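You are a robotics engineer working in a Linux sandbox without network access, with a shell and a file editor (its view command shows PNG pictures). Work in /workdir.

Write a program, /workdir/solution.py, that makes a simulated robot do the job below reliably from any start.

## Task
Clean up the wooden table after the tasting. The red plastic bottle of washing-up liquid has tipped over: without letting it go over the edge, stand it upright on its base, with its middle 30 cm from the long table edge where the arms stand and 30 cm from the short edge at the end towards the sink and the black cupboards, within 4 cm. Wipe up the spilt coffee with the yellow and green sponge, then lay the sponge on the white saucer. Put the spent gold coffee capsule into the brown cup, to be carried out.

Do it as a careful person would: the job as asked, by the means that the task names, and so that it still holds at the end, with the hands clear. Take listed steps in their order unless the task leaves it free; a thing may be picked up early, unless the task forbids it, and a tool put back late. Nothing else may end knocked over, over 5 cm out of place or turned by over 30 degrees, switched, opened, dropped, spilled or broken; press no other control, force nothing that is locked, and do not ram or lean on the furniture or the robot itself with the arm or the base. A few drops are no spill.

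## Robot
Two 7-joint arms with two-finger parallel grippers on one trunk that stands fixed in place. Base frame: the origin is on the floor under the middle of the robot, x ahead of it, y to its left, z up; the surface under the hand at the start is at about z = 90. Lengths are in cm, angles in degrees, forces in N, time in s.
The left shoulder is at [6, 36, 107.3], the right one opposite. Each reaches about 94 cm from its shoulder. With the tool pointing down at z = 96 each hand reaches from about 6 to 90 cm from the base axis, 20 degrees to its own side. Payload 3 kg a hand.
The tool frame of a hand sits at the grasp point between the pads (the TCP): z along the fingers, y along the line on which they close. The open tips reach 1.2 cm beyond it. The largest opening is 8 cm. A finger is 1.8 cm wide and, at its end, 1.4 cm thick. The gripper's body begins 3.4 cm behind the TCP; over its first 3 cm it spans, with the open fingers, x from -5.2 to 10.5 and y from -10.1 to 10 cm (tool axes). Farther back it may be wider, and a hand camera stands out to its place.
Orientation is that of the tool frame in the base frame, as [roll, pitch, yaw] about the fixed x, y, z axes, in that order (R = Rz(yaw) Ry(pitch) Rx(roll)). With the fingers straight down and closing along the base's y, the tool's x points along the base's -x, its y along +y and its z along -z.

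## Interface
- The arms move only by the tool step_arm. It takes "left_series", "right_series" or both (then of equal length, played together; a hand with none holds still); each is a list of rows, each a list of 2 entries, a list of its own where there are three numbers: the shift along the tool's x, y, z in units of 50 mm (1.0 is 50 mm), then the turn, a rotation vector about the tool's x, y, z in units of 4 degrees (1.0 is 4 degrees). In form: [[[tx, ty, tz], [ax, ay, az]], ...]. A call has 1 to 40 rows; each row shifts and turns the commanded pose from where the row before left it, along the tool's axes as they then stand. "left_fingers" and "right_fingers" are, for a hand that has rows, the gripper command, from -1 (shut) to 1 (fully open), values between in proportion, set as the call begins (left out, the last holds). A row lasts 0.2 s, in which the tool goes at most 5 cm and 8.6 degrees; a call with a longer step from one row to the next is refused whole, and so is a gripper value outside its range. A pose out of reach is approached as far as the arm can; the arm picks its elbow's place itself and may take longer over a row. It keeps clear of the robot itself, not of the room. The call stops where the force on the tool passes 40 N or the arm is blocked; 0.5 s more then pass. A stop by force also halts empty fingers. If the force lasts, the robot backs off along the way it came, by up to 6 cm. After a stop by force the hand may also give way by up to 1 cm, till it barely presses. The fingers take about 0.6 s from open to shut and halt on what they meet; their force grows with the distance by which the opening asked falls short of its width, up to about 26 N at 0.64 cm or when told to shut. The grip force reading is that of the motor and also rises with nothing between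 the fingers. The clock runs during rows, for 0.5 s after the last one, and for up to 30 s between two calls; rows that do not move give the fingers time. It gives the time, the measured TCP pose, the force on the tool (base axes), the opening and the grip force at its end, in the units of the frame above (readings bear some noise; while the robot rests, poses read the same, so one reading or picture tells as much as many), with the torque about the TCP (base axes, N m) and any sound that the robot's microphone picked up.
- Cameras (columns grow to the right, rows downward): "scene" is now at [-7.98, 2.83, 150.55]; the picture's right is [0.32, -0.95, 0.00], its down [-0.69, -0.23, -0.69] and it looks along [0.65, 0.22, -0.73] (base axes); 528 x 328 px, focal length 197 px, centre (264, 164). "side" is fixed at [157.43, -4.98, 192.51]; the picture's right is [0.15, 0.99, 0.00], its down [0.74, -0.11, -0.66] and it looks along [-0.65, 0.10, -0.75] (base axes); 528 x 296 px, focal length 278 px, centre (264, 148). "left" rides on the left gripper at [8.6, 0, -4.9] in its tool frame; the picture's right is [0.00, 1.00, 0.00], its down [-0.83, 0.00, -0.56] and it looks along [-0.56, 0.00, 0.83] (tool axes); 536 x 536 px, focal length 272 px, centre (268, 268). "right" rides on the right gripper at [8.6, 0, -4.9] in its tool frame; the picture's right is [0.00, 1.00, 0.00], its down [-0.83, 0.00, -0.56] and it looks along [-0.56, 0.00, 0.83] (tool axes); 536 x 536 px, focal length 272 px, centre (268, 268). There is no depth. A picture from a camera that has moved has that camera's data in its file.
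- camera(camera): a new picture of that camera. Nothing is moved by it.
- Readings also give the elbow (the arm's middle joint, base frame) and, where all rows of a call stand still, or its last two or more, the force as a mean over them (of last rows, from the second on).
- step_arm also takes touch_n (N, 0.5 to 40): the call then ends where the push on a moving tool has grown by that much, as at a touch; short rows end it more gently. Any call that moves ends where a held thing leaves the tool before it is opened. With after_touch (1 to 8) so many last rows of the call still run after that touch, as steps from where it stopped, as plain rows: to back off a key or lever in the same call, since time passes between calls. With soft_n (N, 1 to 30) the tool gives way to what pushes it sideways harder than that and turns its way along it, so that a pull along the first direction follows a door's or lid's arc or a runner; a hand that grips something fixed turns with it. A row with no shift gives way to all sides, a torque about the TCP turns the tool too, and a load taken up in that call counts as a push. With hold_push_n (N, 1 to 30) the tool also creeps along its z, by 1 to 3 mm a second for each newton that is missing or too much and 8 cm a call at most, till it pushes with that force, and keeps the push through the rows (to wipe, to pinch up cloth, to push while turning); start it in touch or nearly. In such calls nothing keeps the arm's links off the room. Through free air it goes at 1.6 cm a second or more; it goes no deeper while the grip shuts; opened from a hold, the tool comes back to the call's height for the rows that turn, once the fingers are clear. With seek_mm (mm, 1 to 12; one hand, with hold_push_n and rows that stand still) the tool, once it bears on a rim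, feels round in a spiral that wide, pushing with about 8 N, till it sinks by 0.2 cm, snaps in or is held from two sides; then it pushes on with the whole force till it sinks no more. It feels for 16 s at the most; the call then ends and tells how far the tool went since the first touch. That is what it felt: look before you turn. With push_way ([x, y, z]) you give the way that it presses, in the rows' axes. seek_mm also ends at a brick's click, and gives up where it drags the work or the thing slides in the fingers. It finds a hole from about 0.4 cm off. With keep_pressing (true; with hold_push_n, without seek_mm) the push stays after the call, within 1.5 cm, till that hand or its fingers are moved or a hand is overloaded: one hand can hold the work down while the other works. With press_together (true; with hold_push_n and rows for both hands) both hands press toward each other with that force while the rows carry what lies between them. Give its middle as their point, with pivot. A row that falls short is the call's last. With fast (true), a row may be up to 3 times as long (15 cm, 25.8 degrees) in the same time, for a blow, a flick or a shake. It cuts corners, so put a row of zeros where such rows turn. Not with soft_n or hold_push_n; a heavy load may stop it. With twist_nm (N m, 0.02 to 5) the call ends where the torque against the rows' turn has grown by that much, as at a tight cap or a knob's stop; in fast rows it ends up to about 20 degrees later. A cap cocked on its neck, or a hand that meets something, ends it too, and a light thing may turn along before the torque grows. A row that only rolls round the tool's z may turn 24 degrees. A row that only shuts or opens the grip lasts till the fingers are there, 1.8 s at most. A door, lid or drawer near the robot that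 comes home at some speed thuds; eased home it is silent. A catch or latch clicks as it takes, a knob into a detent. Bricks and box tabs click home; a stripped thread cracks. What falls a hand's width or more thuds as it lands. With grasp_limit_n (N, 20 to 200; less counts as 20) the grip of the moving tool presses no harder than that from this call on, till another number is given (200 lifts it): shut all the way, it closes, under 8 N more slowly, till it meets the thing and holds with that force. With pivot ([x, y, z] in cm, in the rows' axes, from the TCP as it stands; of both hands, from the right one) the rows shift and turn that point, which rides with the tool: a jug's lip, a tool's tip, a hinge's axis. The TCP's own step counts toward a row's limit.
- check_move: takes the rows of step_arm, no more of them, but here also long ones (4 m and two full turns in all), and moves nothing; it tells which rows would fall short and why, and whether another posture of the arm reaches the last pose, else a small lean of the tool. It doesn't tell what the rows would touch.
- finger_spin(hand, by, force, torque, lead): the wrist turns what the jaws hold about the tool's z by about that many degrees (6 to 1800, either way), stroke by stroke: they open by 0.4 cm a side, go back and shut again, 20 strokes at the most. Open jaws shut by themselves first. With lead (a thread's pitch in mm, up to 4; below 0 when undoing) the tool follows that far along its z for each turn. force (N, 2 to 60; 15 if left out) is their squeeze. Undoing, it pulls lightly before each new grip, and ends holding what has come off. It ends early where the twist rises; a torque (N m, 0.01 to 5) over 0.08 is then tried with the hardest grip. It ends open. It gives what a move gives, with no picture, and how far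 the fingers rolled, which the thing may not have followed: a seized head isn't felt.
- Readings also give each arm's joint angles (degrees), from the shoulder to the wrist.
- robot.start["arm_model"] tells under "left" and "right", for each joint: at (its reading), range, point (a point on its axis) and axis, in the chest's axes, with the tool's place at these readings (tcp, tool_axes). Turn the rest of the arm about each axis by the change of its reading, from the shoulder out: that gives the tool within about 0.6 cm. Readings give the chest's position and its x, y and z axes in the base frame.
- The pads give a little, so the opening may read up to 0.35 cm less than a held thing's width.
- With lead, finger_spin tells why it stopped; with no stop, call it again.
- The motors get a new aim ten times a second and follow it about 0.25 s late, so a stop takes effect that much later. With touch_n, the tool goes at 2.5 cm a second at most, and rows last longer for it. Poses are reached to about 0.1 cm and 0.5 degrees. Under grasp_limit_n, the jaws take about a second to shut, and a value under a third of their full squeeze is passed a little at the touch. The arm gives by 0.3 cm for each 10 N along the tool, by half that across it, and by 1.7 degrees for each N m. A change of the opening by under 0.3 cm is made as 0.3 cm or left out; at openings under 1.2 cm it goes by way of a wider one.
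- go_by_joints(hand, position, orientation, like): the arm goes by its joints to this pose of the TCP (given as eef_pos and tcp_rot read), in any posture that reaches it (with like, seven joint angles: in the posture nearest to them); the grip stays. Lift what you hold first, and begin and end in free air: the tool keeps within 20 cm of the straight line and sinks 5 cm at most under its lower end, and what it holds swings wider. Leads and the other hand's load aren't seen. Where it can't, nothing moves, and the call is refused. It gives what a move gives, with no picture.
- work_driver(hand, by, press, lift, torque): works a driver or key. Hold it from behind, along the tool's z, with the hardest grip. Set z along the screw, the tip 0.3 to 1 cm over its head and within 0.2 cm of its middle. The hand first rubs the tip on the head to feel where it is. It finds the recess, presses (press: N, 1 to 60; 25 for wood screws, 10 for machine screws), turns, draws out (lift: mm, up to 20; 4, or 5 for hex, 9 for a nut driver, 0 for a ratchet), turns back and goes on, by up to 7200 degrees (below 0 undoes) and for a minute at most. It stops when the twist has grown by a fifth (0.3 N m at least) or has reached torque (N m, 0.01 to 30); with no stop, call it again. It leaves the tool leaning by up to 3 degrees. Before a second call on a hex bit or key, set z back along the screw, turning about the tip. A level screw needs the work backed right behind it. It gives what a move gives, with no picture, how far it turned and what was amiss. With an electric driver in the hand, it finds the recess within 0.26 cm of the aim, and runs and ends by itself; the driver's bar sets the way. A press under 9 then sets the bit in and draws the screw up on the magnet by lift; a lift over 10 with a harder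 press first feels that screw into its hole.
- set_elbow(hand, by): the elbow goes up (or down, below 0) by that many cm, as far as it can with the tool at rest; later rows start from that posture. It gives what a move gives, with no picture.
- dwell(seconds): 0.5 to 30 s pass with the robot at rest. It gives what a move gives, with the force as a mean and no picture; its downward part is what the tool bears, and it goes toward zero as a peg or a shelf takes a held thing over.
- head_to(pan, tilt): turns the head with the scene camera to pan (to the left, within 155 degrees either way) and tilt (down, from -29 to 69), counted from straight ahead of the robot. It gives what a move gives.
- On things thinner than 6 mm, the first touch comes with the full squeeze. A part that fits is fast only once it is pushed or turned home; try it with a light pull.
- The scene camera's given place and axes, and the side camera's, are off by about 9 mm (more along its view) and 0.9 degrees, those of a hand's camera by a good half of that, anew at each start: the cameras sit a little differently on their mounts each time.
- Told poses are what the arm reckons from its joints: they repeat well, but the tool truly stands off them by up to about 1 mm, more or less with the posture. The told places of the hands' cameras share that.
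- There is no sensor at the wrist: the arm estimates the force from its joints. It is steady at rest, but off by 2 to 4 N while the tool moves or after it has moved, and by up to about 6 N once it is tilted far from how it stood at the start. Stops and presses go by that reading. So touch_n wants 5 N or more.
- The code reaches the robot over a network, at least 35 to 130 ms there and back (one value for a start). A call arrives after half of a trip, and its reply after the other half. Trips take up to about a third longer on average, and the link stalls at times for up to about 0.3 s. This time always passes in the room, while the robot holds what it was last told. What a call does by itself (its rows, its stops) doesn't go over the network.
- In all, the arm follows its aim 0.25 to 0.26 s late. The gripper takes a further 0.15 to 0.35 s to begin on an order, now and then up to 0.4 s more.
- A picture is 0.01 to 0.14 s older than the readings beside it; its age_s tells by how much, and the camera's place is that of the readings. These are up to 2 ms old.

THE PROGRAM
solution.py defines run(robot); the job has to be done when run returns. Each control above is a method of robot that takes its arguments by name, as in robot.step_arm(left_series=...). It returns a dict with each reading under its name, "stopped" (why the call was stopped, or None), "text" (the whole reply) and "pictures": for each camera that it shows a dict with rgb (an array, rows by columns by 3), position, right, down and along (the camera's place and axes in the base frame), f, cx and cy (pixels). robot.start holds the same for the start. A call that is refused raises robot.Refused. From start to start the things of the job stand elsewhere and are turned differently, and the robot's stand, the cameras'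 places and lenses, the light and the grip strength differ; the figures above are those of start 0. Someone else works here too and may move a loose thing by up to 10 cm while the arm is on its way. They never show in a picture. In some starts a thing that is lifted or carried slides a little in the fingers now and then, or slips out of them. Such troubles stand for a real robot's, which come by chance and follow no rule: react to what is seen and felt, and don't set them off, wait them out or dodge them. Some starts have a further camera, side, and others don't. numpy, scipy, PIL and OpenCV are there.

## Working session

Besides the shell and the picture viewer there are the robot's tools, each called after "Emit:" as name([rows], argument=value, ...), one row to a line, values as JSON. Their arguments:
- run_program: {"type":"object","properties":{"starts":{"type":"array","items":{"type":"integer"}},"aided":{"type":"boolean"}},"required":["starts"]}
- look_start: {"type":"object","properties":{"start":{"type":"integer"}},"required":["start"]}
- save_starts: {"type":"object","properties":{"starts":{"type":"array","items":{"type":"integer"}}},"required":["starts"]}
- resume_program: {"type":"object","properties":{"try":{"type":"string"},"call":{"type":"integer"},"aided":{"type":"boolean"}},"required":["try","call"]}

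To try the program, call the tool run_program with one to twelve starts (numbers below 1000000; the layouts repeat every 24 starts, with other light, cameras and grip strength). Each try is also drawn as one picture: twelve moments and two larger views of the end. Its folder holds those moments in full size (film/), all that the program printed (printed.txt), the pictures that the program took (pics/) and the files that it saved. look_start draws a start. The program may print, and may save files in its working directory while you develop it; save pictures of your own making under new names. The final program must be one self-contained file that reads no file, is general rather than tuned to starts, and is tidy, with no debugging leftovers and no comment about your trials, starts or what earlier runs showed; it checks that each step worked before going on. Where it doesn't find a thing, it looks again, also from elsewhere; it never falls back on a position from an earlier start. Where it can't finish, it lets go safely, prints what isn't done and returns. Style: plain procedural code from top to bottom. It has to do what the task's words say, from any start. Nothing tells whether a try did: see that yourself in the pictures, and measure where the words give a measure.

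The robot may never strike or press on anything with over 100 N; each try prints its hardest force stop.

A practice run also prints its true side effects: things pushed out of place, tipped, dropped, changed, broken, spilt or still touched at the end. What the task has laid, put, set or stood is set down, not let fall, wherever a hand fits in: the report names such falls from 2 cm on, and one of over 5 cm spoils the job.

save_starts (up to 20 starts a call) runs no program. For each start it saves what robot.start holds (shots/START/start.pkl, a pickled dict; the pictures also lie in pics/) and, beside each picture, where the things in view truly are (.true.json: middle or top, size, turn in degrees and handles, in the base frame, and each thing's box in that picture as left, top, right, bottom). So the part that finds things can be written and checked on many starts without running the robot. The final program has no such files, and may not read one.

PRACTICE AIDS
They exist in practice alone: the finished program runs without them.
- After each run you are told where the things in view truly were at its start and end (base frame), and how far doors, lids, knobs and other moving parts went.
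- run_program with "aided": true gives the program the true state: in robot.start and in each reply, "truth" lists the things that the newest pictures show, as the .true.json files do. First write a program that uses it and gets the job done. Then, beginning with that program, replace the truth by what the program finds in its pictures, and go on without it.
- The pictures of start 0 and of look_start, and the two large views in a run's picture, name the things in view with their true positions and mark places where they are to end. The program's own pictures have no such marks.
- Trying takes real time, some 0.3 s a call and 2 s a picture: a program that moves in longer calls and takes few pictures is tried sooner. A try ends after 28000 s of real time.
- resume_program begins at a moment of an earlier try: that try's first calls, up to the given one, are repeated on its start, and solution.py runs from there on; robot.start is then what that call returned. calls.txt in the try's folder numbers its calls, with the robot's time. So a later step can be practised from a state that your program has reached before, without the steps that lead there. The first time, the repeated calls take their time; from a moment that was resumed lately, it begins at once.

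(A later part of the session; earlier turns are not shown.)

```bash
cd /workdir; cat src/c_things.py src/d_clear.py
```

```text
# ---------------------------------------------------------------- finding things
#
# A "miss" function takes rays in a thing's own axes and tells by how much each passes
# outside (or, below zero, inside) the thing's outline.

def flat_hits(origins, rays):
    return origins[:, :2] - rays[:, :2] * origins[:, 2:] / np.where(abs(rays[:, 2:]) < 1e-3, 1e-3, rays[:, 2:])


def saucer_miss(origins, rays):
    return np.linalg.norm(flat_hits(origins, rays), axis=1) - SAUCER_RADIUS


def cup_miss(origins, rays):
    return np.linalg.norm(flat_hits(origins, rays), axis=1) - CUP_RADIUS


def sponge_miss(origins, rays):
    beyond = abs(flat_hits(origins, rays)) - SPONGE_SIZE[:2] / 2 + 0.5
    return np.linalg.norm(np.maximum(beyond, 0), axis=1) + np.minimum(beyond.max(1), 0) - 0.5


def bottle_miss(origins, rays):
    nearest = np.sum(([10.0, 0, 0] - origins) * rays, 1)
    for span in (12.0, 3.0, 0.75, 0.19):
        depths = nearest[:, None] + np.linspace(-span, span, 9)
        x, y, z = (origins[:, None] + depths[..., None] * rays[:, None]).transpose(2, 0, 1)
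        wide, thick = np.interp(x, BOTTLE[:, 0], BOTTLE[:, 1]), np.interp(x, BOTTLE[:, 0], BOTTLE[:, 2])
        oval = (abs(y / wide) ** 2.3 + abs(z / thick) ** 2.3) ** (1 / 2.3) + 1e-9
        outside = np.maximum(np.hypot(y, z) * (1 - 1 / oval), np.maximum(-x, x - BOTTLE[-1, 0]))
        nearest = depths[np.arange(len(rays)), outside.argmin(1)]
    return outside.min(1)


# For each thing: its colour, its miss function, its middle along its x, and how far from there its outline may lie.
OUTLINES = {"bottle": ("red", bottle_miss, 10, 13), "sponge": ("green", sponge_miss, 0, 8),
            "saucer": ("white", saucer_miss, 0, 11), "cup": ("white", cup_miss, 0, 7.5)}


def outline_rays(view, colour, middle, reach):
    """Origins and directions of the rays through a colour's outline near a point, and the length each stands for."""
    mask, usable = view[colour], view["usable"]
    sight = middle - view["position"]
    pixel = max(sight @ view["axes"][:, 2], 5) / view["focal"]
    if colour == "red":  # red also ends at the label and at highlights: the bottle ends where the wood begins
        mask = large_parts(view["wood"], 400)
        usable = usable & ndimage.binary_dilation(view["red"], iterations=2 + int(0.3 / pixel))
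    down = np.argwhere((mask[1:] != mask[:-1]) & usable[1:] & usable[:-1]) + [0.5, 0]
    across = np.argwhere((mask[:, 1:] != mask[:, :-1]) & usable[:, 1:] & usable[:, :-1]) + [0, 0.5]
    rays = rays_of(view, np.r_[down, across][:, ::-1])
    rays = rays[(np.linalg.norm(np.cross(rays, sight), axis=1) < reach) & (rays @ sight > 0)]
    stride = 1 + len(rays) // 300
    return np.c_[np.tile(view["position"], (len(rays), 1)), rays, np.full(len(rays), 0.8 * stride * pixel)][::stride]


def fit_outline(views, name, pose, slack):
    """Fits a thing's pose to the outlines in the views.

    slack tells how far the pose may plausibly be off: in the base's x, y, z and about the
    thing's own axes. Returns the length of outline that agrees, and the pose.
    """
    position, axes = pose
    colour, miss, middle, reach = OUTLINES[name]
    outline = np.concatenate([outline_rays(view, colour, position + middle * axes[:, 0], reach) for view in views])
    if len(outline) < 10:
        return 0.0, pose

    def misses(change):
        turned = axes @ turn(change[3:])
        return miss((outline[:, :3] - position - change[:3]) @ turned, outline[:, 3:6] @ turned)

    free = np.flatnonzero(slack)
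    prior = np.array(slack, float)[free] ** -2
    change = np.zeros(6)
    for scale in (1.5, 1.2, 1.0, 0.7, 0.5, 0.4, 0.3, 0.25, 0.25):
        errors = misses(change)
        slopes = np.array([misses(change + step) - errors for step in 0.05 * np.eye(6)[free]]) / 0.05
        weighted = slopes * outline[:, 6] / (1 + (errors / scale) ** 2) ** 2 / 0.2 ** 2
        change[free] -= np.linalg.solve(weighted @ slopes.T + np.diag(prior), weighted @ errors + prior * change[free])
    return outline[abs(misses(change)) < 0.35, 6].sum(), (position + change[:3], axes @ turn(change[3:]))


def fitted(views, name, pose, slack, least=9.0):
    """The fitted pose, or None where less than this length of outline agrees with it."""
    agreed, pose = fit_outline(views, name, pose, slack)
    return pose if agreed > least else None


def best_pose(views, colour, positions, rotations, inside, outside):
    """Of these poses, the one whose inside points show the colour and whose outside points don't."""
    points = np.r_[inside, outside]
    signs = np.r_[np.full(len(inside), 1 / len(inside)), np.full(len(outside), -0.5 / len(outside))]
    scores = np.array([share(views, colour, positions[:, None] + points @ axes.T)[0] @ signs for axes in rotations])
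    rotation, position = np.unravel_index(scores.argmax(), scores.shape)
    return positions[position], rotations[rotation]


def colour_map(views, colour, z):
    """The share of a colour over the table, as if everything lay at height z."""
    return share(views, colour, at_height(GRID, z))[0] * on_table(GRID, -3)


def mean_within(values, radius, hole=0.0):
    """For each cell, the mean of a map over a disc or a ring around it."""
    kernel = disc(radius).astype(np.float32)
    if hole:
        kernel -= np.pad(disc(hole), (len(kernel) - len(disc(hole))) // 2)
    return cv2.filter2D(values, -1, kernel / kernel.sum())


def peak(values, z):
    return values.max(), at_height(GRID[np.unravel_index(values.argmax(), values.shape)], z)


def find_cup(views):
    """The middle of the cup's rim, from its white inside."""
    white = colour_map(views, "white", TABLE_Z + CUP_HEIGHT)
    score, middle = peak(mean_within(white, 4.5) - mean_within(white, 7, 5.5), TABLE_Z + CUP_HEIGHT)
    return fitted(views, "cup", (middle, np.eye(3)), [2, 2, 0, 0, 0, 0]) if score > 0.5 else None


def find_saucer(views, cup):
    """The middle and the plane of the saucer's rim."""
    white = colour_map(views, "white", TABLE_Z + SAUCER_HEIGHT)
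    if cup is not None:
        white[apart(GRID, cup[0]) < CUP_RADIUS + 2] = 0
    score, middle = peak(mean_within(white, 7.5) + mean_within(white, 7, 5) - mean_within(white, 9.5, 8),
                         TABLE_Z + SAUCER_HEIGHT)
    return fitted(views, "saucer", (middle, np.eye(3)), [2, 2, 1.5, 12, 12, 0]) if score > 0.6 else None


def find_sponge(views, saucer):
    """The middle of the sponge's green top, with x along its length."""
    score, middle = peak(mean_within(colour_map(views, "green", TABLE_Z + 3.5), 4), TABLE_Z + SPONGE_SIZE[2])
    if score < 0.4:
        return None
    if saucer is not None and apart(middle, saucer[0]) < SAUCER_RADIUS + 2:
        middle += 1.5 * UP
    pose = best_pose(views, "green", middle + lattice(range(-2, 3), range(-2, 3), [0]),
                     [turn(heading * UP) for heading in range(0, 180, 15)],
                     lattice([-3.8, 0, 3.8], [-2.3, 0, 2.3], [0]), lattice([-3, 0, 3], [-4, 4], [0]))
    return fitted(views, "sponge", pose, [2, 2, 0, 0, 0, 20])


def find_bottle(views):
    """The middle of the bottle's base, with x towards the cap, whether it lies or stands."""
    score, patch = peak(mean_within(colour_map(views, "red", TABLE_Z + 2.5), 2.5), TABLE_Z)
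    if score < 0.3:
        return None
    middle = np.array([10.0, 0, 0])
    inside = np.r_[lattice([1, 2.5, 11.5, 13], [-3, 0, 3], [0]), lattice([15.5], [-1.8, 1.8], [0]), [[18, 0, 0]]]
    outside = np.r_[lattice([17], [-3.5, 3.5], [0]), lattice([2, 12], [-5, 5], [0]), [[-2, 0, 0], [21, 0, 0]]]
    around = patch + lattice(range(-10, 11), range(-10, 11), [0])
    lying = 2.5, [turn(heading * UP) for heading in range(0, 360, 10)], [2, 2, 0.1, 0, 3, 15]
    standing = middle[0], [upright(heading) for heading in range(0, 180, 30)], [2, 2, 0, 30, 0, 0]
    fits = []
    for height, rotations, slack in (lying, standing):
        position, axes = best_pose(views, "red", around + height * UP, rotations, inside - middle, outside - middle)
        agreed, pose = fit_outline(views, "bottle", (position - axes @ middle, axes), slack)
        fits.append((agreed * share(views, "red", placed(inside, pose))[0].mean() ** 2, pose))
    score, pose = max(fits, key=lambda fit: fit[0])
    return pose if score > 3 else None


def find_bottle_in_hand(view, tool, grip):
    """How the bottle sits in the fingers, from its two sides and its cap's lower edge; or None."""
    red = large_parts(ndimage.binary_opening(view["red"], iterations=3) & view["usable"])
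    background = large_parts(view["wood"] | view["white"], 4000)
    rows = np.flatnonzero(red.sum(1) > 40)
    edges = []
    for row in rows[12::6]:  # the glossy sides mirror the room: the bottle ends where the background begins
        for side, end in zip((-1, 1), np.flatnonzero(red[row])[[0, -1]]):
            gaps = side * (np.flatnonzero(background[row]) - end)
            gap = np.min(gaps, initial=999, where=gaps > 0)
            edges += [[end + side * gap, row]] if gap < 0.2 * red[row].sum() else []
    if len(edges) < 10:
        return None
    sides = rays_of(view, edges)

    def changed(change):  # it may have slid, and swung about the pads
        return compose((np.zeros(3), turn([0, change[3], change[4]])), shifted(grip, change[:3]))

    def errors(change):
        base, axes = compose(tool, changed(change))
        camera = (view["position"] - base) @ axes
        collar = placed(np.r_[BOTTLE_COLLAR, 1.4 * camera[1:] / np.hypot(*camera[1:])], (base, axes))
        collar_error = (max(project(view, collar)[1], 0) - rows[0]) / 10
        return np.r_[bottle_miss(camera[None], sides @ axes) / 0.1, np.tile(np.r_[collar_error, change / [6, 0.6, 0.8, 40, 4]], 6)]

    fits = [optimize.least_squares(errors, [0, 0, 0, swing, 0], loss="cauchy", x_scale=[1, 1, 1, 6, 6]) for swing in (0, 12)]
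    fit = min(fits, key=lambda fit: fit.cost)
    return changed(fit.x * [1, 0, 1, 1, 0]) if np.median(abs(fit.fun)) < 2 else None


def upright(heading):
    """The axes of the standing bottle."""
    return turn(heading * UP) @ turn([0, -90, 0])


def is_upright(bottle):
    return bottle[1][2, 0] > 0.95


def find_spill(views):
    """The cells under the largest puddle of coffee, or None."""
    puddle = large_parts(ndimage.binary_closing(colour_map(views, "coffee", TABLE_Z) > 0.55, disc(1)))
    return ndimage.binary_fill_holes(puddle) if puddle.sum() * CELL ** 2 > 10 else None


def find_capsule(views, where):
    """The middle of the capsule's foot: a small golden brown patch with wood around it, in the given cells."""
    gold, wood = colour_map(views, "gold", TABLE_Z + 1), colour_map(views, "wood", TABLE_Z + 1)
    likeness = (mean_within(gold, 1.5) - 2 * mean_within(gold, 3.5, 2.2)) * mean_within(wood, 3.5, 2.2) * where
    score, middle = peak(likeness, TABLE_Z)
    if score < 0.25:
        return None
    middles = []
    for view in views:
        pixels = np.argwhere(view["gold"] & view["usable"] & ~ndimage.binary_dilation(view["red"], iterations=4))
        patch = on_plane(view, pixels[:, ::-1], TABLE_Z + 1)[:, :2].astype(np.float32)
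        patch = patch[apart(patch, middle) < 2.6]
        if len(patch) > 10:
            hull = cv2.moments(cv2.convexHull(patch))
            middles += [[hull["m10"] / hull["m00"], hull["m01"] / hull["m00"]]] if hull["m00"] > 2 else []
    return at_height(np.median(middles or [middle], 0), TABLE_Z), np.eye(3)


def gold_in_cup(views, cup):
    """Whether the capsule shows against the cup's white inside."""
    areas = []
    for view in views:
        rim = at_height(GRID[apart(GRID, cup[0]) < CUP_RADIUS - 1], cup[0][2])
        shown, seen = sample(view, view["gold"] | view["wood"], rim)
        areas.append(shown.sum() * CELL ** 2 * seen.all())
    return max(areas) > 2.5


# ---------------------------------------------------------------- keeping clear

def box_points(x, y, z, step=1.2):
    """Points on the faces of a box, given by its three ranges."""
    points = lattice(*[np.linspace(low, high, int(np.ceil((high - low) / step)) + 1) for low, high in (x, y, z)])
    return points[np.any((points == points.min(0)) | (points == points.max(0)), 1)]


def oval_points(profile):
    """Points on a body with oval sections. The profile's rows are x, half width and half thickness."""
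    rows = np.concatenate([np.linspace(first, second, int(np.linalg.norm(second - first) / 0.3) + 2)
                           for first, second in zip(profile, profile[1:])])
    angles = np.linspace(0, 2 * np.pi, 160)
    return (rows[:, None] * np.c_[np.ones(160), np.cos(angles), np.sin(angles)]).reshape(-1, 3)


def round_points(profile):
    """Points on a body that is round about z. The profile's rows are z and radius."""
    return oval_points(np.array(profile, float)[:, [0, 1, 1]])[:, ::-1]


SHAPES = {
    "bottle": oval_points(BOTTLE),
    "sponge": box_points((-4.5, 4.5), (-3, 3), (-SPONGE_SIZE[2], 0), 0.33),
    "saucer": round_points([[0.2, SAUCER_RADIUS], [SAUCER_HEIGHT, 3], [SAUCER_HEIGHT, 0]]),
    "cup": round_points([[0, CUP_RADIUS + 0.3], [0, 0]]),
    "capsule": round_points([[0, CAPSULE_RADIUS], [0.3, 1.55], [CAPSULE_HEIGHT, 1.15], [CAPSULE_HEIGHT, 0]]),
}
HAND_BODY = np.concatenate([
    box_points((-2, 2), (-10.1, 10.1), (-4.6, -3.4)), box_points((-3.2, 3.2), (-10.2, 10.2), (-10, -7), 1.6),
    box_points((-5.4, -3.2), (-3, 3), (-7.5, -3.6)), box_points((7.3, 10.7), (-2.1, 2.1), (-7.6, -4.3)),
    box_points((-4.5, 4.5), (-4.5, 4.5), (-18, -11), 3)])


def hand_points(opening):
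    """Points on the hand and on what it holds, in the tool's axes."""
    finger = np.r_[box_points((-0.9, 0.9), (0, 1.4), (-1, 1.2)), box_points((-1, 1), (0, 2.4), (-3, -2))]
    finger[:, 1] += opening / 2
    parts = [HAND_BODY, finger, finger * [1, -1, 1]]
    if state["load"]:
        shape = SHAPES[state["load"]["name"]]
        parts.append(placed(shape[::1 + len(shape) // 500], state["load"]["grip"]))
    return np.concatenate(parts)


def bare_wood(view):
    """The pixels that show the table top. Wood-coloured print within a dark thing is left out."""
    pixels = np.indices(view["wood"].shape)[::-1].reshape(2, -1).T
    top = on_table(on_plane(view, pixels, TABLE_Z), 1.0).reshape(view["wood"].shape)
    covered = (view["dark"] & view["usable"] & top).astype(np.uint8)
    for outline in cv2.findContours(covered, cv2.RETR_EXTERNAL, cv2.CHAIN_APPROX_SIMPLE)[0]:
        cv2.fillConvexPoly(covered, cv2.convexHull(outline), 1)
    return ndimage.binary_opening(view["wood"], iterations=2) & (covered == 0)


def thing_heights(names):
    """A map of how high the named things reach."""
    heights = np.full(GRID.shape[:2], TABLE_Z, np.float32)
    for name in names:
        if state["things"][name] is not None:
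            points = placed(SHAPES[name], state["things"][name])
            np.maximum.at(heights, cells_of(points), np.maximum(points[:, 2], TABLE_Z + 1))
    return heights


def map_clutter(views):
    """A map of how high the other things on the table may reach, going by the wood that they hide."""
    for view in views:
        view["bare"] = bare_wood(view)
    known = ndimage.binary_dilation((thing_heights(SHAPES) > TABLE_Z) | state["spill"], disc(1.5))
    bare, seen = share(views, "bare", at_height(GRID, TABLE_Z + 0.5))
    solid = ndimage.binary_opening((bare == 0) & (seen > 0) & on_table(GRID, 2) & ~known, np.ones((2, 2)))
    labels, count = ndimage.label(solid)
    heights = np.full(GRID.shape[:2], TABLE_Z, np.float32)
    for label in range(1, count + 1):
        footprint = labels == label
        columns, top = GRID[footprint], 1.5
        highest = next(height for area, height in CLUTTER_HEIGHTS if len(columns) * CELL ** 2 < area)
        while len(columns) and top < highest:
            columns = columns[share(views, "bare", at_height(columns, TABLE_Z + top - 0.5))[0] == 0]
            top += 0.5
        footprint = ndimage.binary_dilation(footprint, disc(1.5 if top > 10 else 0.5))
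        heights[footprint] = np.maximum(heights[footprint], TABLE_Z + top)
    return heights


def clearance_field(*ignored):
    """For each height and cell, roughly how far it is to the nearest thing; below zero inside one."""
    if state["load"]:
        ignored += (state["load"]["name"],)
    heights = np.maximum(state["clutter"], thing_heights(set(SHAPES) - set(ignored)))
    layers = [np.full(heights.shape, 9, np.float32)]
    for z in np.arange(TABLE_Z, HIGH, CELL):
        solid = (heights > z).astype(np.uint8)
        outside, inside = [np.minimum(cv2.distanceTransform(mask, cv2.DIST_L2, 5), 30) for mask in (1 - solid, solid)]
        layers.append(np.minimum(CELL * (outside - inside - 0.5 + solid), np.maximum(layers[-1], 0) + 1.5 * CELL))
    return np.array(layers[1:])


def clearance(field, points):
    """The least clearance in each set of points."""
    layers = np.clip((points[..., 2] - TABLE_Z) / CELL, 0, len(field) - 1).astype(int)
    return field[(layers,) + cells_of(points)].min(-1)
```

```bash
cd /workdir; cat src/e_arm.py src/f_move.py
```

```text
# ---------------------------------------------------------------- the arms' geometry

def arm_frames(hand, angles):
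    """The tool's pose at these joint angles, and a point on each joint's axis with that axis."""
    model = state["arms"][hand]
    shift, axes = state["chest"]
    points, directions = [], []
    for at, point, axis, angle in zip(model["at"], model["point"], model["axis"], angles):
        points.append(shift + axes @ point)
        directions.append(axes @ axis)
        axes = axes @ turn(axis * (angle - at))
        shift = points[-1] - axes @ point
    return (shift + axes @ model["tcp"], axes @ model["tool_axes"].T), np.array(points), np.array(directions)


def shoulder(hand):
    return placed(state["arms"][hand]["point"][1], state["chest"])


def bearing(hand, position):
    """The heading from the shoulder to a point."""
    return heading_of(position - shoulder(hand))


def spare_reach(hand, pose):
    """How much farther the arm could stretch, going by where its wrist has to be."""
    x, y, z = (shoulder(hand) - pose[0]) @ pose[1]
    return 71.9 - np.hypot(z + 20.7, np.hypot(x, y) - 8.8)


def usual_posture(hand, pose):
    """Joint angles that are roughly right for a pose, with the elbow up."""
    position, axes = pose
    side = 1 if hand == "right" else -1
    if axes[2, 2] > -0.45:  # level fingers need the forearm rolled over
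        return np.array([side * bearing(hand, position) - 20, 13, 0, 137, 94, 79, 31])
    roll = side * (bearing(hand, position) - heading_of(axes[:, 0] + axes[:, 2])) - 180
    return np.array([side * bearing(hand, position), 10, 0, 100, 0, 90, (roll + 225) % 360 - 225])


def solve_arm(hand, pose, angles):
    """Joint angles near the given ones that bring the tool to the pose, or None."""
    low, high = (state["arms"][hand]["range"] + [3, -3]).T
    low[3] = 30
    for _ in range(50):
        angles = np.clip(angles, low, high)
        (position, axes), points, directions = arm_frames(hand, angles)
        error = np.r_[pose[0] - position, 30 * axes @ np.radians(turn_between(axes, pose[1]))]
        if np.linalg.norm(error) < 0.08:
            return angles
        slopes = np.r_[np.cross(directions, position - points).T, 30 * directions.T]
        for _ in range(2):  # a joint at its limit leaves the work to the others
            change = np.degrees(slopes.T @ np.linalg.solve(slopes @ slopes.T + np.eye(6), error))
            slopes = slopes * ~((angles <= low) & (change < 0) | (angles >= high) & (change > 0))
        angles = angles + change * min(1, 20 / (abs(change).max() + 1e-9))
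    return None


def arm_points(hand, angles):
    """Points on the underside of the forearm and the wrist."""
    points = arm_frames(hand, angles)[1]
    middles = np.r_[np.linspace(points[3], points[4], 10), [points[6]]]
    ball = lattice([-1, 0, 1], [-1, 0, 1], [-1, -0.01])
    return (middles[:, None] + 7 * ball / np.linalg.norm(ball, axis=1, keepdims=True)).reshape(-1, 3)


# ---------------------------------------------------------------- planning
#
# An option is (cost, hand, leg). A leg is the list of poses that the tool takes close to a thing.

def rank(options, shape, field):
    """The options in which the hand keeps clear, the best first."""
    ranked = []
    for cost, hand, leg in options:
        spare = min(spare_reach(hand, pose) for pose in leg)
        if spare < 0.3:
            continue
        poses = [leg[0]] + [(position, last[1]) for first, last in zip(leg, leg[1:])
                            for position in np.linspace(first[0], last[0], 5)[1:]]
        room = min(clearance(field, placed(shape, pose)) for pose in poses)
        if room > -1.0:
            ranked.append((cost + 5 * np.exp(-room) + 0.5 * np.exp(-spare), hand, leg))
    return sorted(ranked, key=lambda option: option[0])


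def postures_along(hand, poses, angles, field):
    """The joint angles for each of the poses in turn, or None where the arm falls short or meets something."""
    postures = []
    for pose in poses:
        angles = solve_arm(hand, pose, angles)
        if angles is None or clearance(field, arm_points(hand, angles)) < 1:
            return None
        postures.append(angles)
    return postures


def feasible(options, shape, field):
    """Yields the options that the arm can do, the best first, each with the posture at its start."""
    for _, hand, leg in rank(options, shape, field)[:150]:
        postures = postures_along(hand, leg, usual_posture(hand, leg[0]), field)
        if postures is not None:
            yield hand, leg, postures[0]


def route(hand, start, goal, shape, field):
    """Poses from one posture to another, no higher than it takes to keep clear; or None."""
    parts = np.linspace(0, 1, 21)[:, None]
    postures = start + parts * (goal - start)
    poses = [arm_frames(hand, angles)[0] for angles in postures]
    bodies = np.array([np.r_[shape @ axes.T, arm_points(hand, angles) - position]
                       for angles, (position, axes) in zip(postures, poses)])
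    line = poses[0][0] + parts * (poses[-1][0] - poses[0][0])
    length = np.linalg.norm(line[-1] - line[0])
    lifts = np.arange(32.0)
    paths = []
    for bend in (0, -0.2, -0.4, 0.2):  # towards the shoulder or away from it
        path = line + bend * length * np.sin(np.pi * parts) * level(bearing(hand, line.mean(0)))
        points = (path[:, None] + bodies)[:, None] + lifts[:, None, None] * UP
        room = np.minimum(clearance(field, points), points[..., 2].min(-1) - TABLE_Z)
        wanted = np.minimum(room[0, 0] + 0.12 * length * parts, room[-1, 0] + 0.12 * length * (1 - parts))
        lift = ndimage.maximum_filter1d(lifts[np.argmax(room >= np.minimum(wanted - 0.3, 2.5), 1)], 3)
        heights = path[:, 2] + lift
        path[:, 2] = np.minimum(np.maximum.accumulate(heights), np.maximum.accumulate(heights[::-1])[::-1])
        paths.append((path[:, 2].mean() + 2 * abs(bend), path))
    for _, path in sorted(paths, key=lambda scored: scored[0]):
        lifted = [(position, axes) for position, (_, axes) in zip(path, poses)]
        if postures_along(hand, lifted, start, field) is not None:
            return lifted
    return None


def posture_above(hand, angles):
    """A posture high above this one, drawn in towards the shoulder as far as it has to be; or None."""
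    position, axes = arm_frames(hand, angles)[0]
    for back in range(0, 40, 4):
        pose = at_height(position, HIGH) - back * level(bearing(hand, position)), axes
        above = solve_arm(hand, pose, angles) if spare_reach(hand, pose) > 3 else None
        if above is not None:
            return above
    return None


# ---------------------------------------------------------------- moving

def command(name, **arguments):
    reply = getattr(state["robot"], name)(**arguments)
    state["readings"].update(reply)
    return reply


def reading(hand, name):
    return np.array(state["readings"][f"{hand}_{name}"], float)


def pose_of(hand):
    return reading(hand, "eef_pos"), Rotation.from_euler("xyz", reading(hand, "tcp_rot"), degrees=True).as_matrix()


def look(hand):
    free_rows = {"sponge": 235, "capsule": 320, "bottle": 345}[state["load"]["name"]] if state["load"] else None
    return make_view(hand, command("camera", camera=hand)["pictures"][hand], free_rows)


def rows_through(hand, poses, longest, widest):
    """Rows that take the tool through the poses in straight lines, each row within a length and a turn.

    Also returns, for each row, the number of the pose that it heads for.
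    """
    position, axes = pose_of(hand)
    rows, aims = [], []
    for aim, (goal, goal_axes) in enumerate(poses):
        shift, spin = goal - position, turn_between(axes, goal_axes)
        count = 1 + int(max(np.linalg.norm(shift) / longest, np.linalg.norm(spin) / widest))
        for _ in range(count):
            rows.append([(shift @ axes / count / 5).tolist(), (spin / count / 4).tolist()])
            aims.append(aim)
            axes = axes @ turn(spin / count)
        position = goal
    return rows, aims


def in_reach(hand, poses):
    """Whether the robot itself sees its way through the poses."""
    rows = rows_through(hand, poses, 100, 180)[0][:40]
    return "fall short" not in command("check_move", **{f"{hand}_series": rows})["text"]


def follow(hand, poses, step=2.5, resumes=4, **options):
    """Takes the tool through the poses. Returns why it was stopped on the way, or None."""
    rows, aims = rows_through(hand, poses, step, 6)
    for first in range(0, len(rows), 40):
        stopped = command("step_arm", **{f"{hand}_series": rows[first:first + 40]}, **options)["stopped"]
        slip = re.search(r"row (\d+).*left the tool", stopped or "")
        if slip and is_gripping(hand) and resumes:  # the load only shifted in the fingers
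            return follow(hand, poses[aims[first + int(slip[1]) - 1]:], step, resumes - 1, **options)
        if stopped:
            return stopped
    return None


def move(hand, poses, step=2.5, **options):
    """Takes the tool through the poses and makes sure that it arrives, with its load if it has one."""
    stopped = follow(hand, poses, step, **options)
    check_load(hand)
    if np.linalg.norm(pose_of(hand)[0] - poses[-1][0]) > 1.0:
        raise Trouble(f"the {hand} hand did not arrive ({stopped or 'it fell short'})")


def set_fingers(hand, opening, squeeze=200):
    command("step_arm", **{f"{hand}_series": [[[0, 0, 0], [0, 0, 0]]] * 5, f"{hand}_fingers": float(opening) / 4 - 1},
            grasp_limit_n=squeeze)


def is_gripping(hand):
    return reading(hand, "finger_force") > 2.5 and reading(hand, "grip_width") > 1.2


def check_load(hand):
    if state["load"] and not is_gripping(hand):
        name, state["load"] = state["load"]["name"], None
        raise Trouble(f"the {name} is not in the hand")


def travel(hand, angles):
    """Swings an empty arm to a posture high above the table. Returns whether it got there."""
    if state["working"] not in (None, hand):
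        park()
    position, axes = arm_frames(hand, angles)[0]
    try:
        command("go_by_joints", hand=hand, position=position.tolist(), like=angles.tolist(),
                orientation=Rotation.from_matrix(axes).as_euler("xyz", degrees=True).tolist())
    except state["robot"].Refused:
        return False
    state["working"] = hand
    return np.linalg.norm(pose_of(hand)[0] - position) < 2


def travel_to(hand, position, pitch):
    pose = position, pointing(bearing(hand, position), pitch)
    angles = solve_arm(hand, pose, usual_posture(hand, pose))
    return angles is not None and travel(hand, angles)


def park():
    """Takes the working hand up and out of the other's way, with its fingers open."""
    hand = state["working"]
    if hand is None:
        return
    if pose_of(hand)[0][2] < HIGH - 3:
        angles = reading(hand, "joint angles")
        above = posture_above(hand, angles)
        shape = hand_points(reading(hand, "grip_width"))
        path = above is not None and route(hand, angles, above, shape, clearance_field())
        follow(hand, path or [(at_height(pose_of(hand)[0], HIGH), pose_of(hand)[1])], 3.5)
    if reading(hand, "grip_width") < OPEN - 0.2:
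        set_fingers(hand, OPEN)
    travel_to(hand, at_height(shoulder(hand) + [22, 26 if hand == "left" else -26, 0], HIGH), 80)
    state["working"] = None


def approach(options, opening, name):
    """Brings an empty hand to the start of the best option for a thing. Returns the hand and the leg, or None."""
    shape, field = hand_points(opening), clearance_field(name)
    for hand, leg, angles in itertools.islice(feasible(options, shape, field), 12):
        above = posture_above(hand, angles)
        path = above is not None and route(hand, above, angles, hand_points(OPEN), field)
        if path and travel(hand, above) and in_reach(hand, path + leg):
            move(hand, path + leg[:1], 3.5)
            return hand, leg
    return None


def carry(options, *ignored):
    """Carries the load to the start of the best option and returns its leg."""
    hand = state["working"]
    shape = hand_points(reading(hand, "grip_width") + 1)
    field, whole_field = clearance_field(*ignored), clearance_field()
    for _, leg, angles in itertools.islice(feasible(options, shape, field), 30):
        path = route(hand, reading(hand, "joint angles"), angles, shape, whole_field)
        if path and in_reach(hand, path + leg):
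            move(hand, path + leg[:1])
            return leg
    raise Trouble(f"there is no clear way for the {state['load']['name']}")
```

```bash
cd /workdir; cat src/g_jobs.py
```

```text
# ---------------------------------------------------------------- looking round

def survey_views(variant):
    """Pictures of the table from three places for each hand. Each variant uses other places."""
    middle = table_point(*TABLE_SIZE / 2)[1] if state["table"] else 0.0
    aside, ahead = [(23, 0), (13, 5), (33, -3)][variant % 3]
    views = []
    for hand, side in zip(HANDS, (1, -1)):
        x, y, _ = shoulder(hand)
        across = np.clip(middle + side * aside - y, -50, 50)
        farthest = np.sqrt((74 + min(ahead, 0)) ** 2 - across ** 2)
        for forward, pitch in ((30 + ahead, 72), (48 + ahead, 56), (farthest, 56)):
            if travel_to(hand, np.array([x + forward, y + across, 134]), pitch):
                views.append(look(hand))
        park()
    return views


def take_stock(views):
    """Finds the things, the coffee and the clutter in the survey's pictures."""
    cup = find_cup(views)
    saucer = find_saucer(views, cup)
    if not state["spill"].any():
        puddle = find_spill(views)
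        state["spill"] = state["spill"] if puddle is None else puddle
    state["coffee"] = coffee_left(views)
    elsewhere = ~ndimage.binary_dilation(state["coffee"], disc(1))
    if cup is not None:
        elsewhere &= apart(GRID, cup[0]) > CUP_RADIUS + 1
    state["capsule_in_cup"] = cup is not None and gold_in_cup(views, cup)
    state["things"] = {"cup": cup, "saucer": saucer, "sponge": find_sponge(views, saucer), "bottle": find_bottle(views),
                       "capsule": None if state["capsule_in_cup"] else find_capsule(views, elsewhere)}
    state["clutter"] = map_clutter(views)
    state["views"] = views


def coffee_left(views):
    """The cells in and around the spill that still show coffee."""
    cells = ndimage.binary_dilation(state["spill"], disc(2)) & (colour_map(views, "coffee", TABLE_Z) > 0.4)
    return cells if cells.sum() * CELL ** 2 > 0.6 else np.zeros_like(cells)


def known(name):
    if state["things"][name] is None:
        raise Trouble(f"the {name} is not to be seen")
    return state["things"][name]


def look_closer(hand, name, leg):
    """Looks at a thing from close by, and returns the leg corrected by what that shows."""
    before, views = known(name), [look(hand)]
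    if name == "capsule":
        now = find_capsule(views, apart(GRID, before[0]) < 4)
    else:
        least = {"bottle": 12, "sponge": 16, "saucer": 11, "cup": 5}[name]
        now = fitted(views, name, before, np.r_[1, 1, 0, 5 * (abs(before[1][2]) > 0.9)], least)
    if now is None or apart(now[0], before[0]) > 1.5:
        raise Trouble(f"the {name} is no longer where it was")
    state["things"][name] = now
    return [compose(now, compose(inverse(before), pose)) for pose in leg]


# ---------------------------------------------------------------- taking and setting down

def grasp_leg(pose):
    """The way to a grasp along the fingers, from where the hand's camera sees the thing well."""
    return [shifted(pose, -9 * pose[1][:, 2]), pose]


def reach_around(name, options, opening):
    """Brings the fingers around a thing, up to the leg's second pose. Returns the hand and the leg, or None."""
    chosen = approach(options, opening, name)
    if chosen is None:
        return None
    hand, leg = chosen[0], look_closer(chosen[0], name, chosen[1])
    if opening < OPEN:
        set_fingers(hand, opening)
    state["way_out"] = leg[:1]
    move(hand, leg[:2], 0.5, touch_n=7)
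    return hand, leg


def lift(hand, name, opening, squeeze, shift=3.5 * UP):
    """Closes the fingers on a thing and lifts it a little."""
    set_fingers(hand, opening, squeeze)
    pose = pose_of(hand)
    state["load"] = {"name": name, "grip": compose(inverse(pose), known(name)), "from": pose}
    check_load(hand)
    state["way_out"] = []
    move(hand, [shifted(pose, UP), shifted(pose, shift)], 0.8)


def holding_at(pose):
    """The tool's pose that has the load at this pose."""
    return compose(pose, inverse(state["load"]["grip"]))


def lower_to_touch(hand, leg):
    """Follows a leg and goes on downwards till the load bears on something."""
    state["way_out"] = leg[:1]
    stopped = follow(hand, leg + [shifted(leg[-1], -1.5 * UP)], 0.4, touch_n=6)
    check_load(hand)
    if not stopped or pose_of(hand)[0][2] > leg[-1][0][2] + 2:
        raise Trouble(f"the {state['load']['name']} did not come to rest where it should")


def release(hand, way_out):
    """Opens the fingers just enough and leaves the thing where it is."""
    name, pose = state["load"]["name"], compose(pose_of(hand), state["load"]["grip"])
    set_fingers(hand, min(OPEN, reading(hand, "grip_width") + {"bottle": 3, "sponge": 2.8, "capsule": 1}[name]))
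    state["things"][name], state["load"], state["way_out"] = pose, None, []
    follow(hand, [shifted(pose_of(hand), way_out)], 1.0)


def put_back(hand):
    """Sets the load down where it was taken from or, failing that, where it is."""
    origin = state["load"]["from"]
    try:
        carry([(0, hand, [shifted(origin, 3.5 * UP), origin])], *SHAPES)
    except Trouble as trouble:
        print(trouble)
    if state["load"]:
        pose = pose_of(hand)
        follow(hand, [shifted(pose, (TABLE_Z - pose[0][2]) * UP)], 0.4, touch_n=6)
        release(hand, -9 * pose[1][:, 2])


def clear_away():
    """Leaves the working hand empty and parked, whatever has happened before."""
    hand = state["working"]
    if state["load"] and state["way_out"]:
        follow(hand, state["way_out"], 1.0)
        state["way_out"] = []
    if state["load"]:
        put_back(hand)
    if state["way_out"]:
        if is_gripping(hand):
            set_fingers(hand, min(OPEN, reading(hand, "grip_width") + 1.5))
        follow(hand, state["way_out"], 1.0)
        state["way_out"] = []
    park()


# ---------------------------------------------------------------- the bottle

def bottle_goal():
    return table_point(*BOTTLE_GOAL)


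def bottle_stands():
    bottle = state["things"]["bottle"]
    return bottle is not None and is_upright(bottle) and apart(bottle[0], bottle_goal()) < 2.5


def bottle_grasp(along, quarter=2, back=0.0):
    """The tool across the bottle at this distance from its base, with the camera towards the cap."""
    axes = turn([90 * quarter, 0, 0])
    return compose(known("bottle"), (np.array([along, 0, 0]) - back * axes[:, 2], axes))


def saucer_leans_on_bottle():
    """Whether a part of the lying bottle is under the tilted saucer."""
    saucer, bottle = state["things"]["saucer"], known("bottle")
    if saucer is None or is_upright(bottle) or saucer[1][2, 2] > 0.99:
        return False
    body = placed(SHAPES["bottle"], compose(inverse(saucer), bottle))
    heights = body[apart(body, np.zeros(2)) < SAUCER_RADIUS, 2]
    return len(heights) > 0 and heights.mean() < -0.4


def draw_bottle_out(hand):
    """Slides the bottle sideways from under the saucer, so that the saucer settles where it lies."""
    position, axes = known("bottle")
    away = level(heading_of(axes[:, 1])) * np.sign((position - known("saucer")[0]) @ axes[:, 1])
    for along, opening, back in ((BOTTLE_WAIST, OPEN, 0.1), (BOTTLE_TIP, 3.2, 0.4)):
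        options = [(0, hand, grasp_leg(bottle_grasp(along, back=back)))]
        if [score for score, _, _ in rank(options, hand_points(opening), clearance_field("bottle")) if score < 4] \
                and reach_around("bottle", options, opening):
            set_fingers(hand, 0)
            if not is_gripping(hand):
                raise Trouble("the fingers missed the bottle")
            state["way_out"] = []
            follow(hand, [shifted(pose_of(hand), 10 * away + 0.4 * axes[:, 0])], 0.4, touch_n=20)
            set_fingers(hand, opening)
            follow(hand, [shifted(pose_of(hand), 9 * UP)], 1.0)
            return
    raise Trouble("there is no room to take hold of the bottle under the saucer")


def held_bottle(hand):
    """Looks how the bottle sits in the fingers now, and returns its pose."""
    grip = find_bottle_in_hand(look(hand), pose_of(hand), state["load"]["grip"])
    if grip is None:
        raise Trouble("the bottle is not to be seen in the hand")
    state["load"]["grip"] = grip
    return compose(pose_of(hand), grip)


def standing_options(hand):
    """Ways to stand the held bottle on its place, best with the wrist turned across the arm."""
    goal, options = bottle_goal(), []
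    for heading in range(0, 360, 10):
        tool = holding_at((goal, upright(heading)))
        off = (heading_of(tool[1][:, 2]) - bearing(hand, goal) - 60 + 180) % 360 - 180
        if abs(off) < 35 and tool[1][2, 2] < 0.25:
            options.append((abs(off) / 20, hand, [shifted(tool, 3 * UP), tool]))
    return options


def stand_bottle():
    hand = "right"  # the bottle's place is at that arm's end of the table
    if saucer_leans_on_bottle():
        return draw_bottle_out(hand)
    # The fingers only just span the bottle: they come in at its waist, centre it, and slide up to its balance.
    options = [(cost, hand, grasp_leg(bottle_grasp(BOTTLE_WAIST, quarter, back)) + [bottle_grasp(along, quarter, back)])
               for quarter in (range(4) if is_upright(known("bottle")) else [2])
               for cost, along, back in ((0, BOTTLE_BALANCE, 0), (1, BOTTLE_BALANCE, 0.5), (2, BOTTLE_BALANCE - 1, 0))]
    reached = reach_around("bottle", options, OPEN)
    if not reached:
        raise Trouble("there is no room to take hold of the bottle")
    set_fingers(hand, 0)
    set_fingers(hand, OPEN)
    state["way_out"] = grasp_leg(reached[1][2])[:1]
    move(hand, reached[1][2:], 0.5, touch_n=10)
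    lift(hand, "bottle", 0, 200, 3.5 * UP + 1.5 * at_height(known("bottle")[1][:, 0], 0))
    for _ in range(4):
        base, axes = held_bottle(hand)
        if apart(base, bottle_goal()) < 1 and axes[2, 0] > np.cos(np.radians(2.5)):
            break
        carry(standing_options(hand))
    else:
        raise Trouble("the bottle does not hang upright in the hand")
    lower_to_touch(hand, [pose_of(hand), shifted(pose_of(hand), (TABLE_Z - base[2]) * UP)])
    release(hand, -9 * pose_of(hand)[1][:, 2])


# ---------------------------------------------------------------- the coffee and the sponge

def coffee_is_wiped():
    return state["spill"].any() and not state["coffee"].any()


def sponge_is_on_saucer():
    sponge, saucer = state["things"]["sponge"], state["things"]["saucer"]
    return sponge is not None and saucer is not None and apart(sponge[0], saucer[0]) < 2.5


def sponge_grasps(hands):
    """Across the sponge's width, with the fingers straight down or leaning along its length."""
    options = []
    for hand, flip, lean in itertools.product(hands, (0, 180), (0, -12, 12, -24, 24)):
        tool = compose(known("sponge"), (-UP, pointing(flip, 90 + lean)))
        stretch = max(apart(shoulder(hand), place) for place in (tool[0], known("saucer")[0]))
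        options.append((abs(lean) / 12 + stretch / 20, hand, grasp_leg(tool)))
    return options


def turn_cost(hand, tool):
    return np.linalg.norm(turn_between(pose_of(hand)[1], tool[1])) / 150


def wiping_options(hand):
    """Overlapping lanes across the coffee, with the sponge's long side leading."""
    options = []
    for heading, overshoot in itertools.product(range(0, 360, 15), (2.5, 1.0, -0.5)):
        axes = turn(heading * UP)
        cells = at_height(GRID[state["coffee"]], TABLE_Z + SPONGE_SIZE[2]) @ axes
        (near, right, z), (far, left, _) = cells.min(0), cells.max(0)
        half = max((far - near) / 2 - 1.5, 0.5)
        lanes = (near + far) / 2 + np.linspace(-half, half, 2 + int(half / 1.5))
        ends = [right - overshoot, left + overshoot]
        leg = [holding_at((axes @ [lane, end, z], axes))
               for count, lane in enumerate(lanes) for end in ends[::(-1) ** count]]
        options.append((turn_cost(hand, leg[0]) - 0.4 * overshoot, hand, [shifted(leg[0], 3 * UP)] + leg))
    return options


def inspecting_options(hand):
    """Poses from which the hand's camera sees the whole spill past the sponge."""
    middle = at_height(GRID[state["spill"]].mean(0), TABLE_Z + 9)
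    poses = [(middle - 13 * level(heading), pointing(heading, 58)) for heading in range(0, 360, 15)]
    return [(turn_cost(hand, pose), hand, [pose]) for pose in poses]


def wipe(hand):
    leg = carry(wiping_options(hand))
    lower_to_touch(hand, leg[:2])
    state["way_out"] = []
    depth = (pose_of(hand)[0][2] - leg[1][0][2]) * UP
    stopped = follow(hand, [shifted(pose, depth) for pose in leg[2:]], 1.2, hold_push_n=6,
                     push_way=(-UP @ leg[1][1]).tolist())
    move(hand, [shifted(pose_of(hand), 3.5 * UP)], 1.0)
    if stopped:
        raise Trouble(f"the wiping was stopped ({stopped})")
    carry(inspecting_options(hand))
    state["coffee"] = coffee_left([look(hand)])


def laying_options(hand):
    """Ways to lay the held sponge in the middle of the saucer, after a look at it from beside."""
    options = []
    for heading in range(0, 360, 15):
        tool = holding_at((at_height(known("saucer")[0], TABLE_Z + SPONGE_SIZE[2] + 1), turn(heading * UP)))
        above = shifted(tool, 4.5 * UP)
        options.append((turn_cost(hand, tool), hand, [shifted(above, -4 * at_height(tool[1][:, 0], 0)), above, tool]))
    return options


def wipe_and_lay_sponge():
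    if not state["spill"].any():
        raise Trouble("the spilt coffee is not to be seen")
    reached = reach_around("sponge", sponge_grasps(HANDS), 7.8)
    if not reached:
        raise Trouble("there is no room to take hold of the sponge")
    hand = reached[0]
    lift(hand, "sponge", 4.2, 200)
    for _ in range(4):
        if state["coffee"].any():
            wipe(hand)
    leg = look_closer(hand, "saucer", carry(laying_options(hand), "saucer"))
    move(hand, leg[1:2])
    lower_to_touch(hand, leg[1:])
    release(hand, 6 * UP)


# ---------------------------------------------------------------- the capsule

def capsule_grasps(hands, foot):
    options = []
    for hand, pitch, off in itertools.product(hands, (80, 70, 62, 55, 48), range(-180, 180, 6)):
        tool = at_height(foot, TABLE_Z + 2), pointing(bearing(hand, foot) + off, pitch)
        options.append((abs(pitch - 66) / 30 + abs(off) / 90, hand, grasp_leg(tool)))
    return options


def cup_hands():
    """The hands that reach into the cup."""
    rim = known("cup")[0]
    return [hand for hand in HANDS
            if spare_reach(hand, (rim - 2.2 * level(bearing(hand, rim)), pointing(bearing(hand, rim), 40))) > 0.4]


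def capsule_is_at_hand():
    """False where the capsule lies beyond the hand that would have to bring it to the cup."""
    if state["things"]["capsule"] is None or state["things"]["cup"] is None or not cup_hands():
        return True
    options = capsule_grasps(cup_hands(), known("capsule")[0])
    return any(feasible(options, hand_points(5.6), clearance_field("capsule")))


def take_capsule(hands):
    reached = reach_around("capsule", capsule_grasps(hands, known("capsule")[0]), 5.6)
    if not reached:
        raise Trouble("there is no room to take hold of the capsule")
    lift(reached[0], "capsule", 0, 20)
    return reached[0]


def pass_capsule_over():
    """Sets the capsule down on a free spot that both hands reach."""
    hand = take_capsule(HANDS)
    spots = at_height(GRID[::6, ::6].reshape(-1, 2), TABLE_Z)
    stretch = np.max([apart(spots, shoulder(either)) for either in HANDS], 0)
    room = clearance(clearance_field(), spots[:, None])
    free = on_table(spots, 15) & (room > 5) & (stretch < 82) & (apart(spots, bottle_goal()) > 22)
    if state["spill"].any():
        free &= apart(spots, GRID[state["spill"]].mean(0)) > 22
    options = []
    for spot, cost in zip(spots[free], (apart(spots, known("cup")[0]) / 20 - room / 3)[free]):
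        for heading in range(0, 360, 30):
            tool = holding_at((spot, turn(heading * UP)))
            options.append((cost + turn_cost(hand, tool), hand, [shifted(tool, 3 * UP), tool]))
    lower_to_touch(hand, carry(options))
    release(hand, -6 * pose_of(hand)[1][:, 2])


def dropping_options(hand):
    """Ways to bring the held capsule into the cup, the better the deeper it gets."""
    rim = known("cup")[0]
    shape = hand_points(reading(hand, "grip_width") + 1)
    middle = placed(CAPSULE_HEIGHT / 2 * UP, state["load"]["grip"])
    options = []
    for pitch, off in itertools.product((88, 78, 68, 60, 53, 47, 42, 37), range(-60, 61, 6)):
        heading = bearing(hand, rim) + off
        axes = pointing(heading, pitch)
        for ahead, aside in itertools.product((1.5, 0.7, 0, -0.7, -1.4, -2), (0, -1.2, 1.2)):
            position = at_height(rim + ahead * level(heading) + aside * level(heading + 90) - axes @ middle, 0)
            points = placed(shape, (position, axes))
            position[2] = TABLE_Z + np.max(np.interp(apart(points, rim), *CUP_SECTION.T) - points[:, 2])
            lowest = (position + axes @ middle)[2]
            if lowest < rim[2] + 0.5:
                above = position + (rim[2] + 3 - lowest) * UP, axes
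                options.append((0.7 * (lowest - TABLE_Z) + 0.3 * np.hypot(ahead, aside) + abs(off) / 60, hand,
                                [shifted(above, -5 * level(heading)), above, (position, axes)]))
    return options


def put_capsule_in_cup():
    if not cup_hands():
        raise Trouble("the cup is out of reach")
    hand = take_capsule(cup_hands())
    leg = look_closer(hand, "cup", carry(dropping_options(hand), "cup"))
    move(hand, leg[1:2], 1.5)
    state["way_out"] = leg[1:2]
    follow(hand, leg[1:], 0.4, touch_n=6)
    check_load(hand)
    look_closer(hand, "cup", leg)
    if pose_of(hand)[0][2] > leg[2][0][2] + 1.5:
        raise Trouble("the capsule did not get into the cup")
    release(hand, leg[1][0] - leg[2][0])
    follow(hand, leg[:1])


# ---------------------------------------------------------------- the whole job

# Each step: what is wrong while it is open, how to tell that it is done, and how to do it.
STEPS = [
    ("the capsule is beyond the hand that reaches the cup", capsule_is_at_hand, pass_capsule_over),
    ("the bottle does not stand on its place", bottle_stands, stand_bottle),
    ("the coffee is not wiped up or the sponge is not on the saucer",
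     lambda: coffee_is_wiped() and sponge_is_on_saucer(), wipe_and_lay_sponge),
    ("the capsule is not in the cup", lambda: state["capsule_in_cup"], put_capsule_in_cup),
]
TRIES = 6


def begin(robot):
    """Finds the table and how the hands' cameras sit. Returns the first survey's pictures, or None."""
    start = robot.start
    state.update(
        robot=robot, readings=dict(start), mounts={hand: np.zeros(6) for hand in HANDS},
        arms={hand: {key: np.array(value, float) for key, value in start["arm_model"][hand].items()} for hand in HANDS},
        chest=(np.array(start["chest position"], float), np.array(start["chest axes"], float).T),
        things=dict.fromkeys(SHAPES), clutter=np.full(GRID.shape[:2], TABLE_Z), spill=np.zeros(GRID.shape[:2], bool),
        load=None, working="right", way_out=[])
    first = [make_view(camera, start["pictures"][camera]) for camera in HANDS]
    state["table"] = find_table(first + [make_view("scene", start["pictures"]["scene"])])
    for variant in range(3):
        views = survey_views(variant)
        state["table"] = find_table(views) if views else None
        if state["table"]:
            calibrate_mounts(first + views)
            state["table"] = find_table(views) or state["table"]
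            return views
    return None


def run(robot):
    views = begin(robot)
    if views is None:
        print("Not done: the table is not to be seen.")
        return
    take_stock(views)
    tries = [0] * len(STEPS)
    variant = 0
    while True:
        step = next((step for step, (_, done, _) in enumerate(STEPS) if tries[step] < TRIES and not done()), None)
        if step is None:
            break
        tries[step] += 1
        try:
            STEPS[step][2]()
            variant = 0
        except (Trouble, robot.Refused) as trouble:
            print(f"Looking again: {trouble}.")
            variant += 1
        clear_away()
        take_stock(survey_views(variant) or state["views"])
    undone = [wrong for wrong, done, _ in STEPS if not done()]
    print("Not done: " + "; ".join(undone) + "." if undone else "All done.")
```

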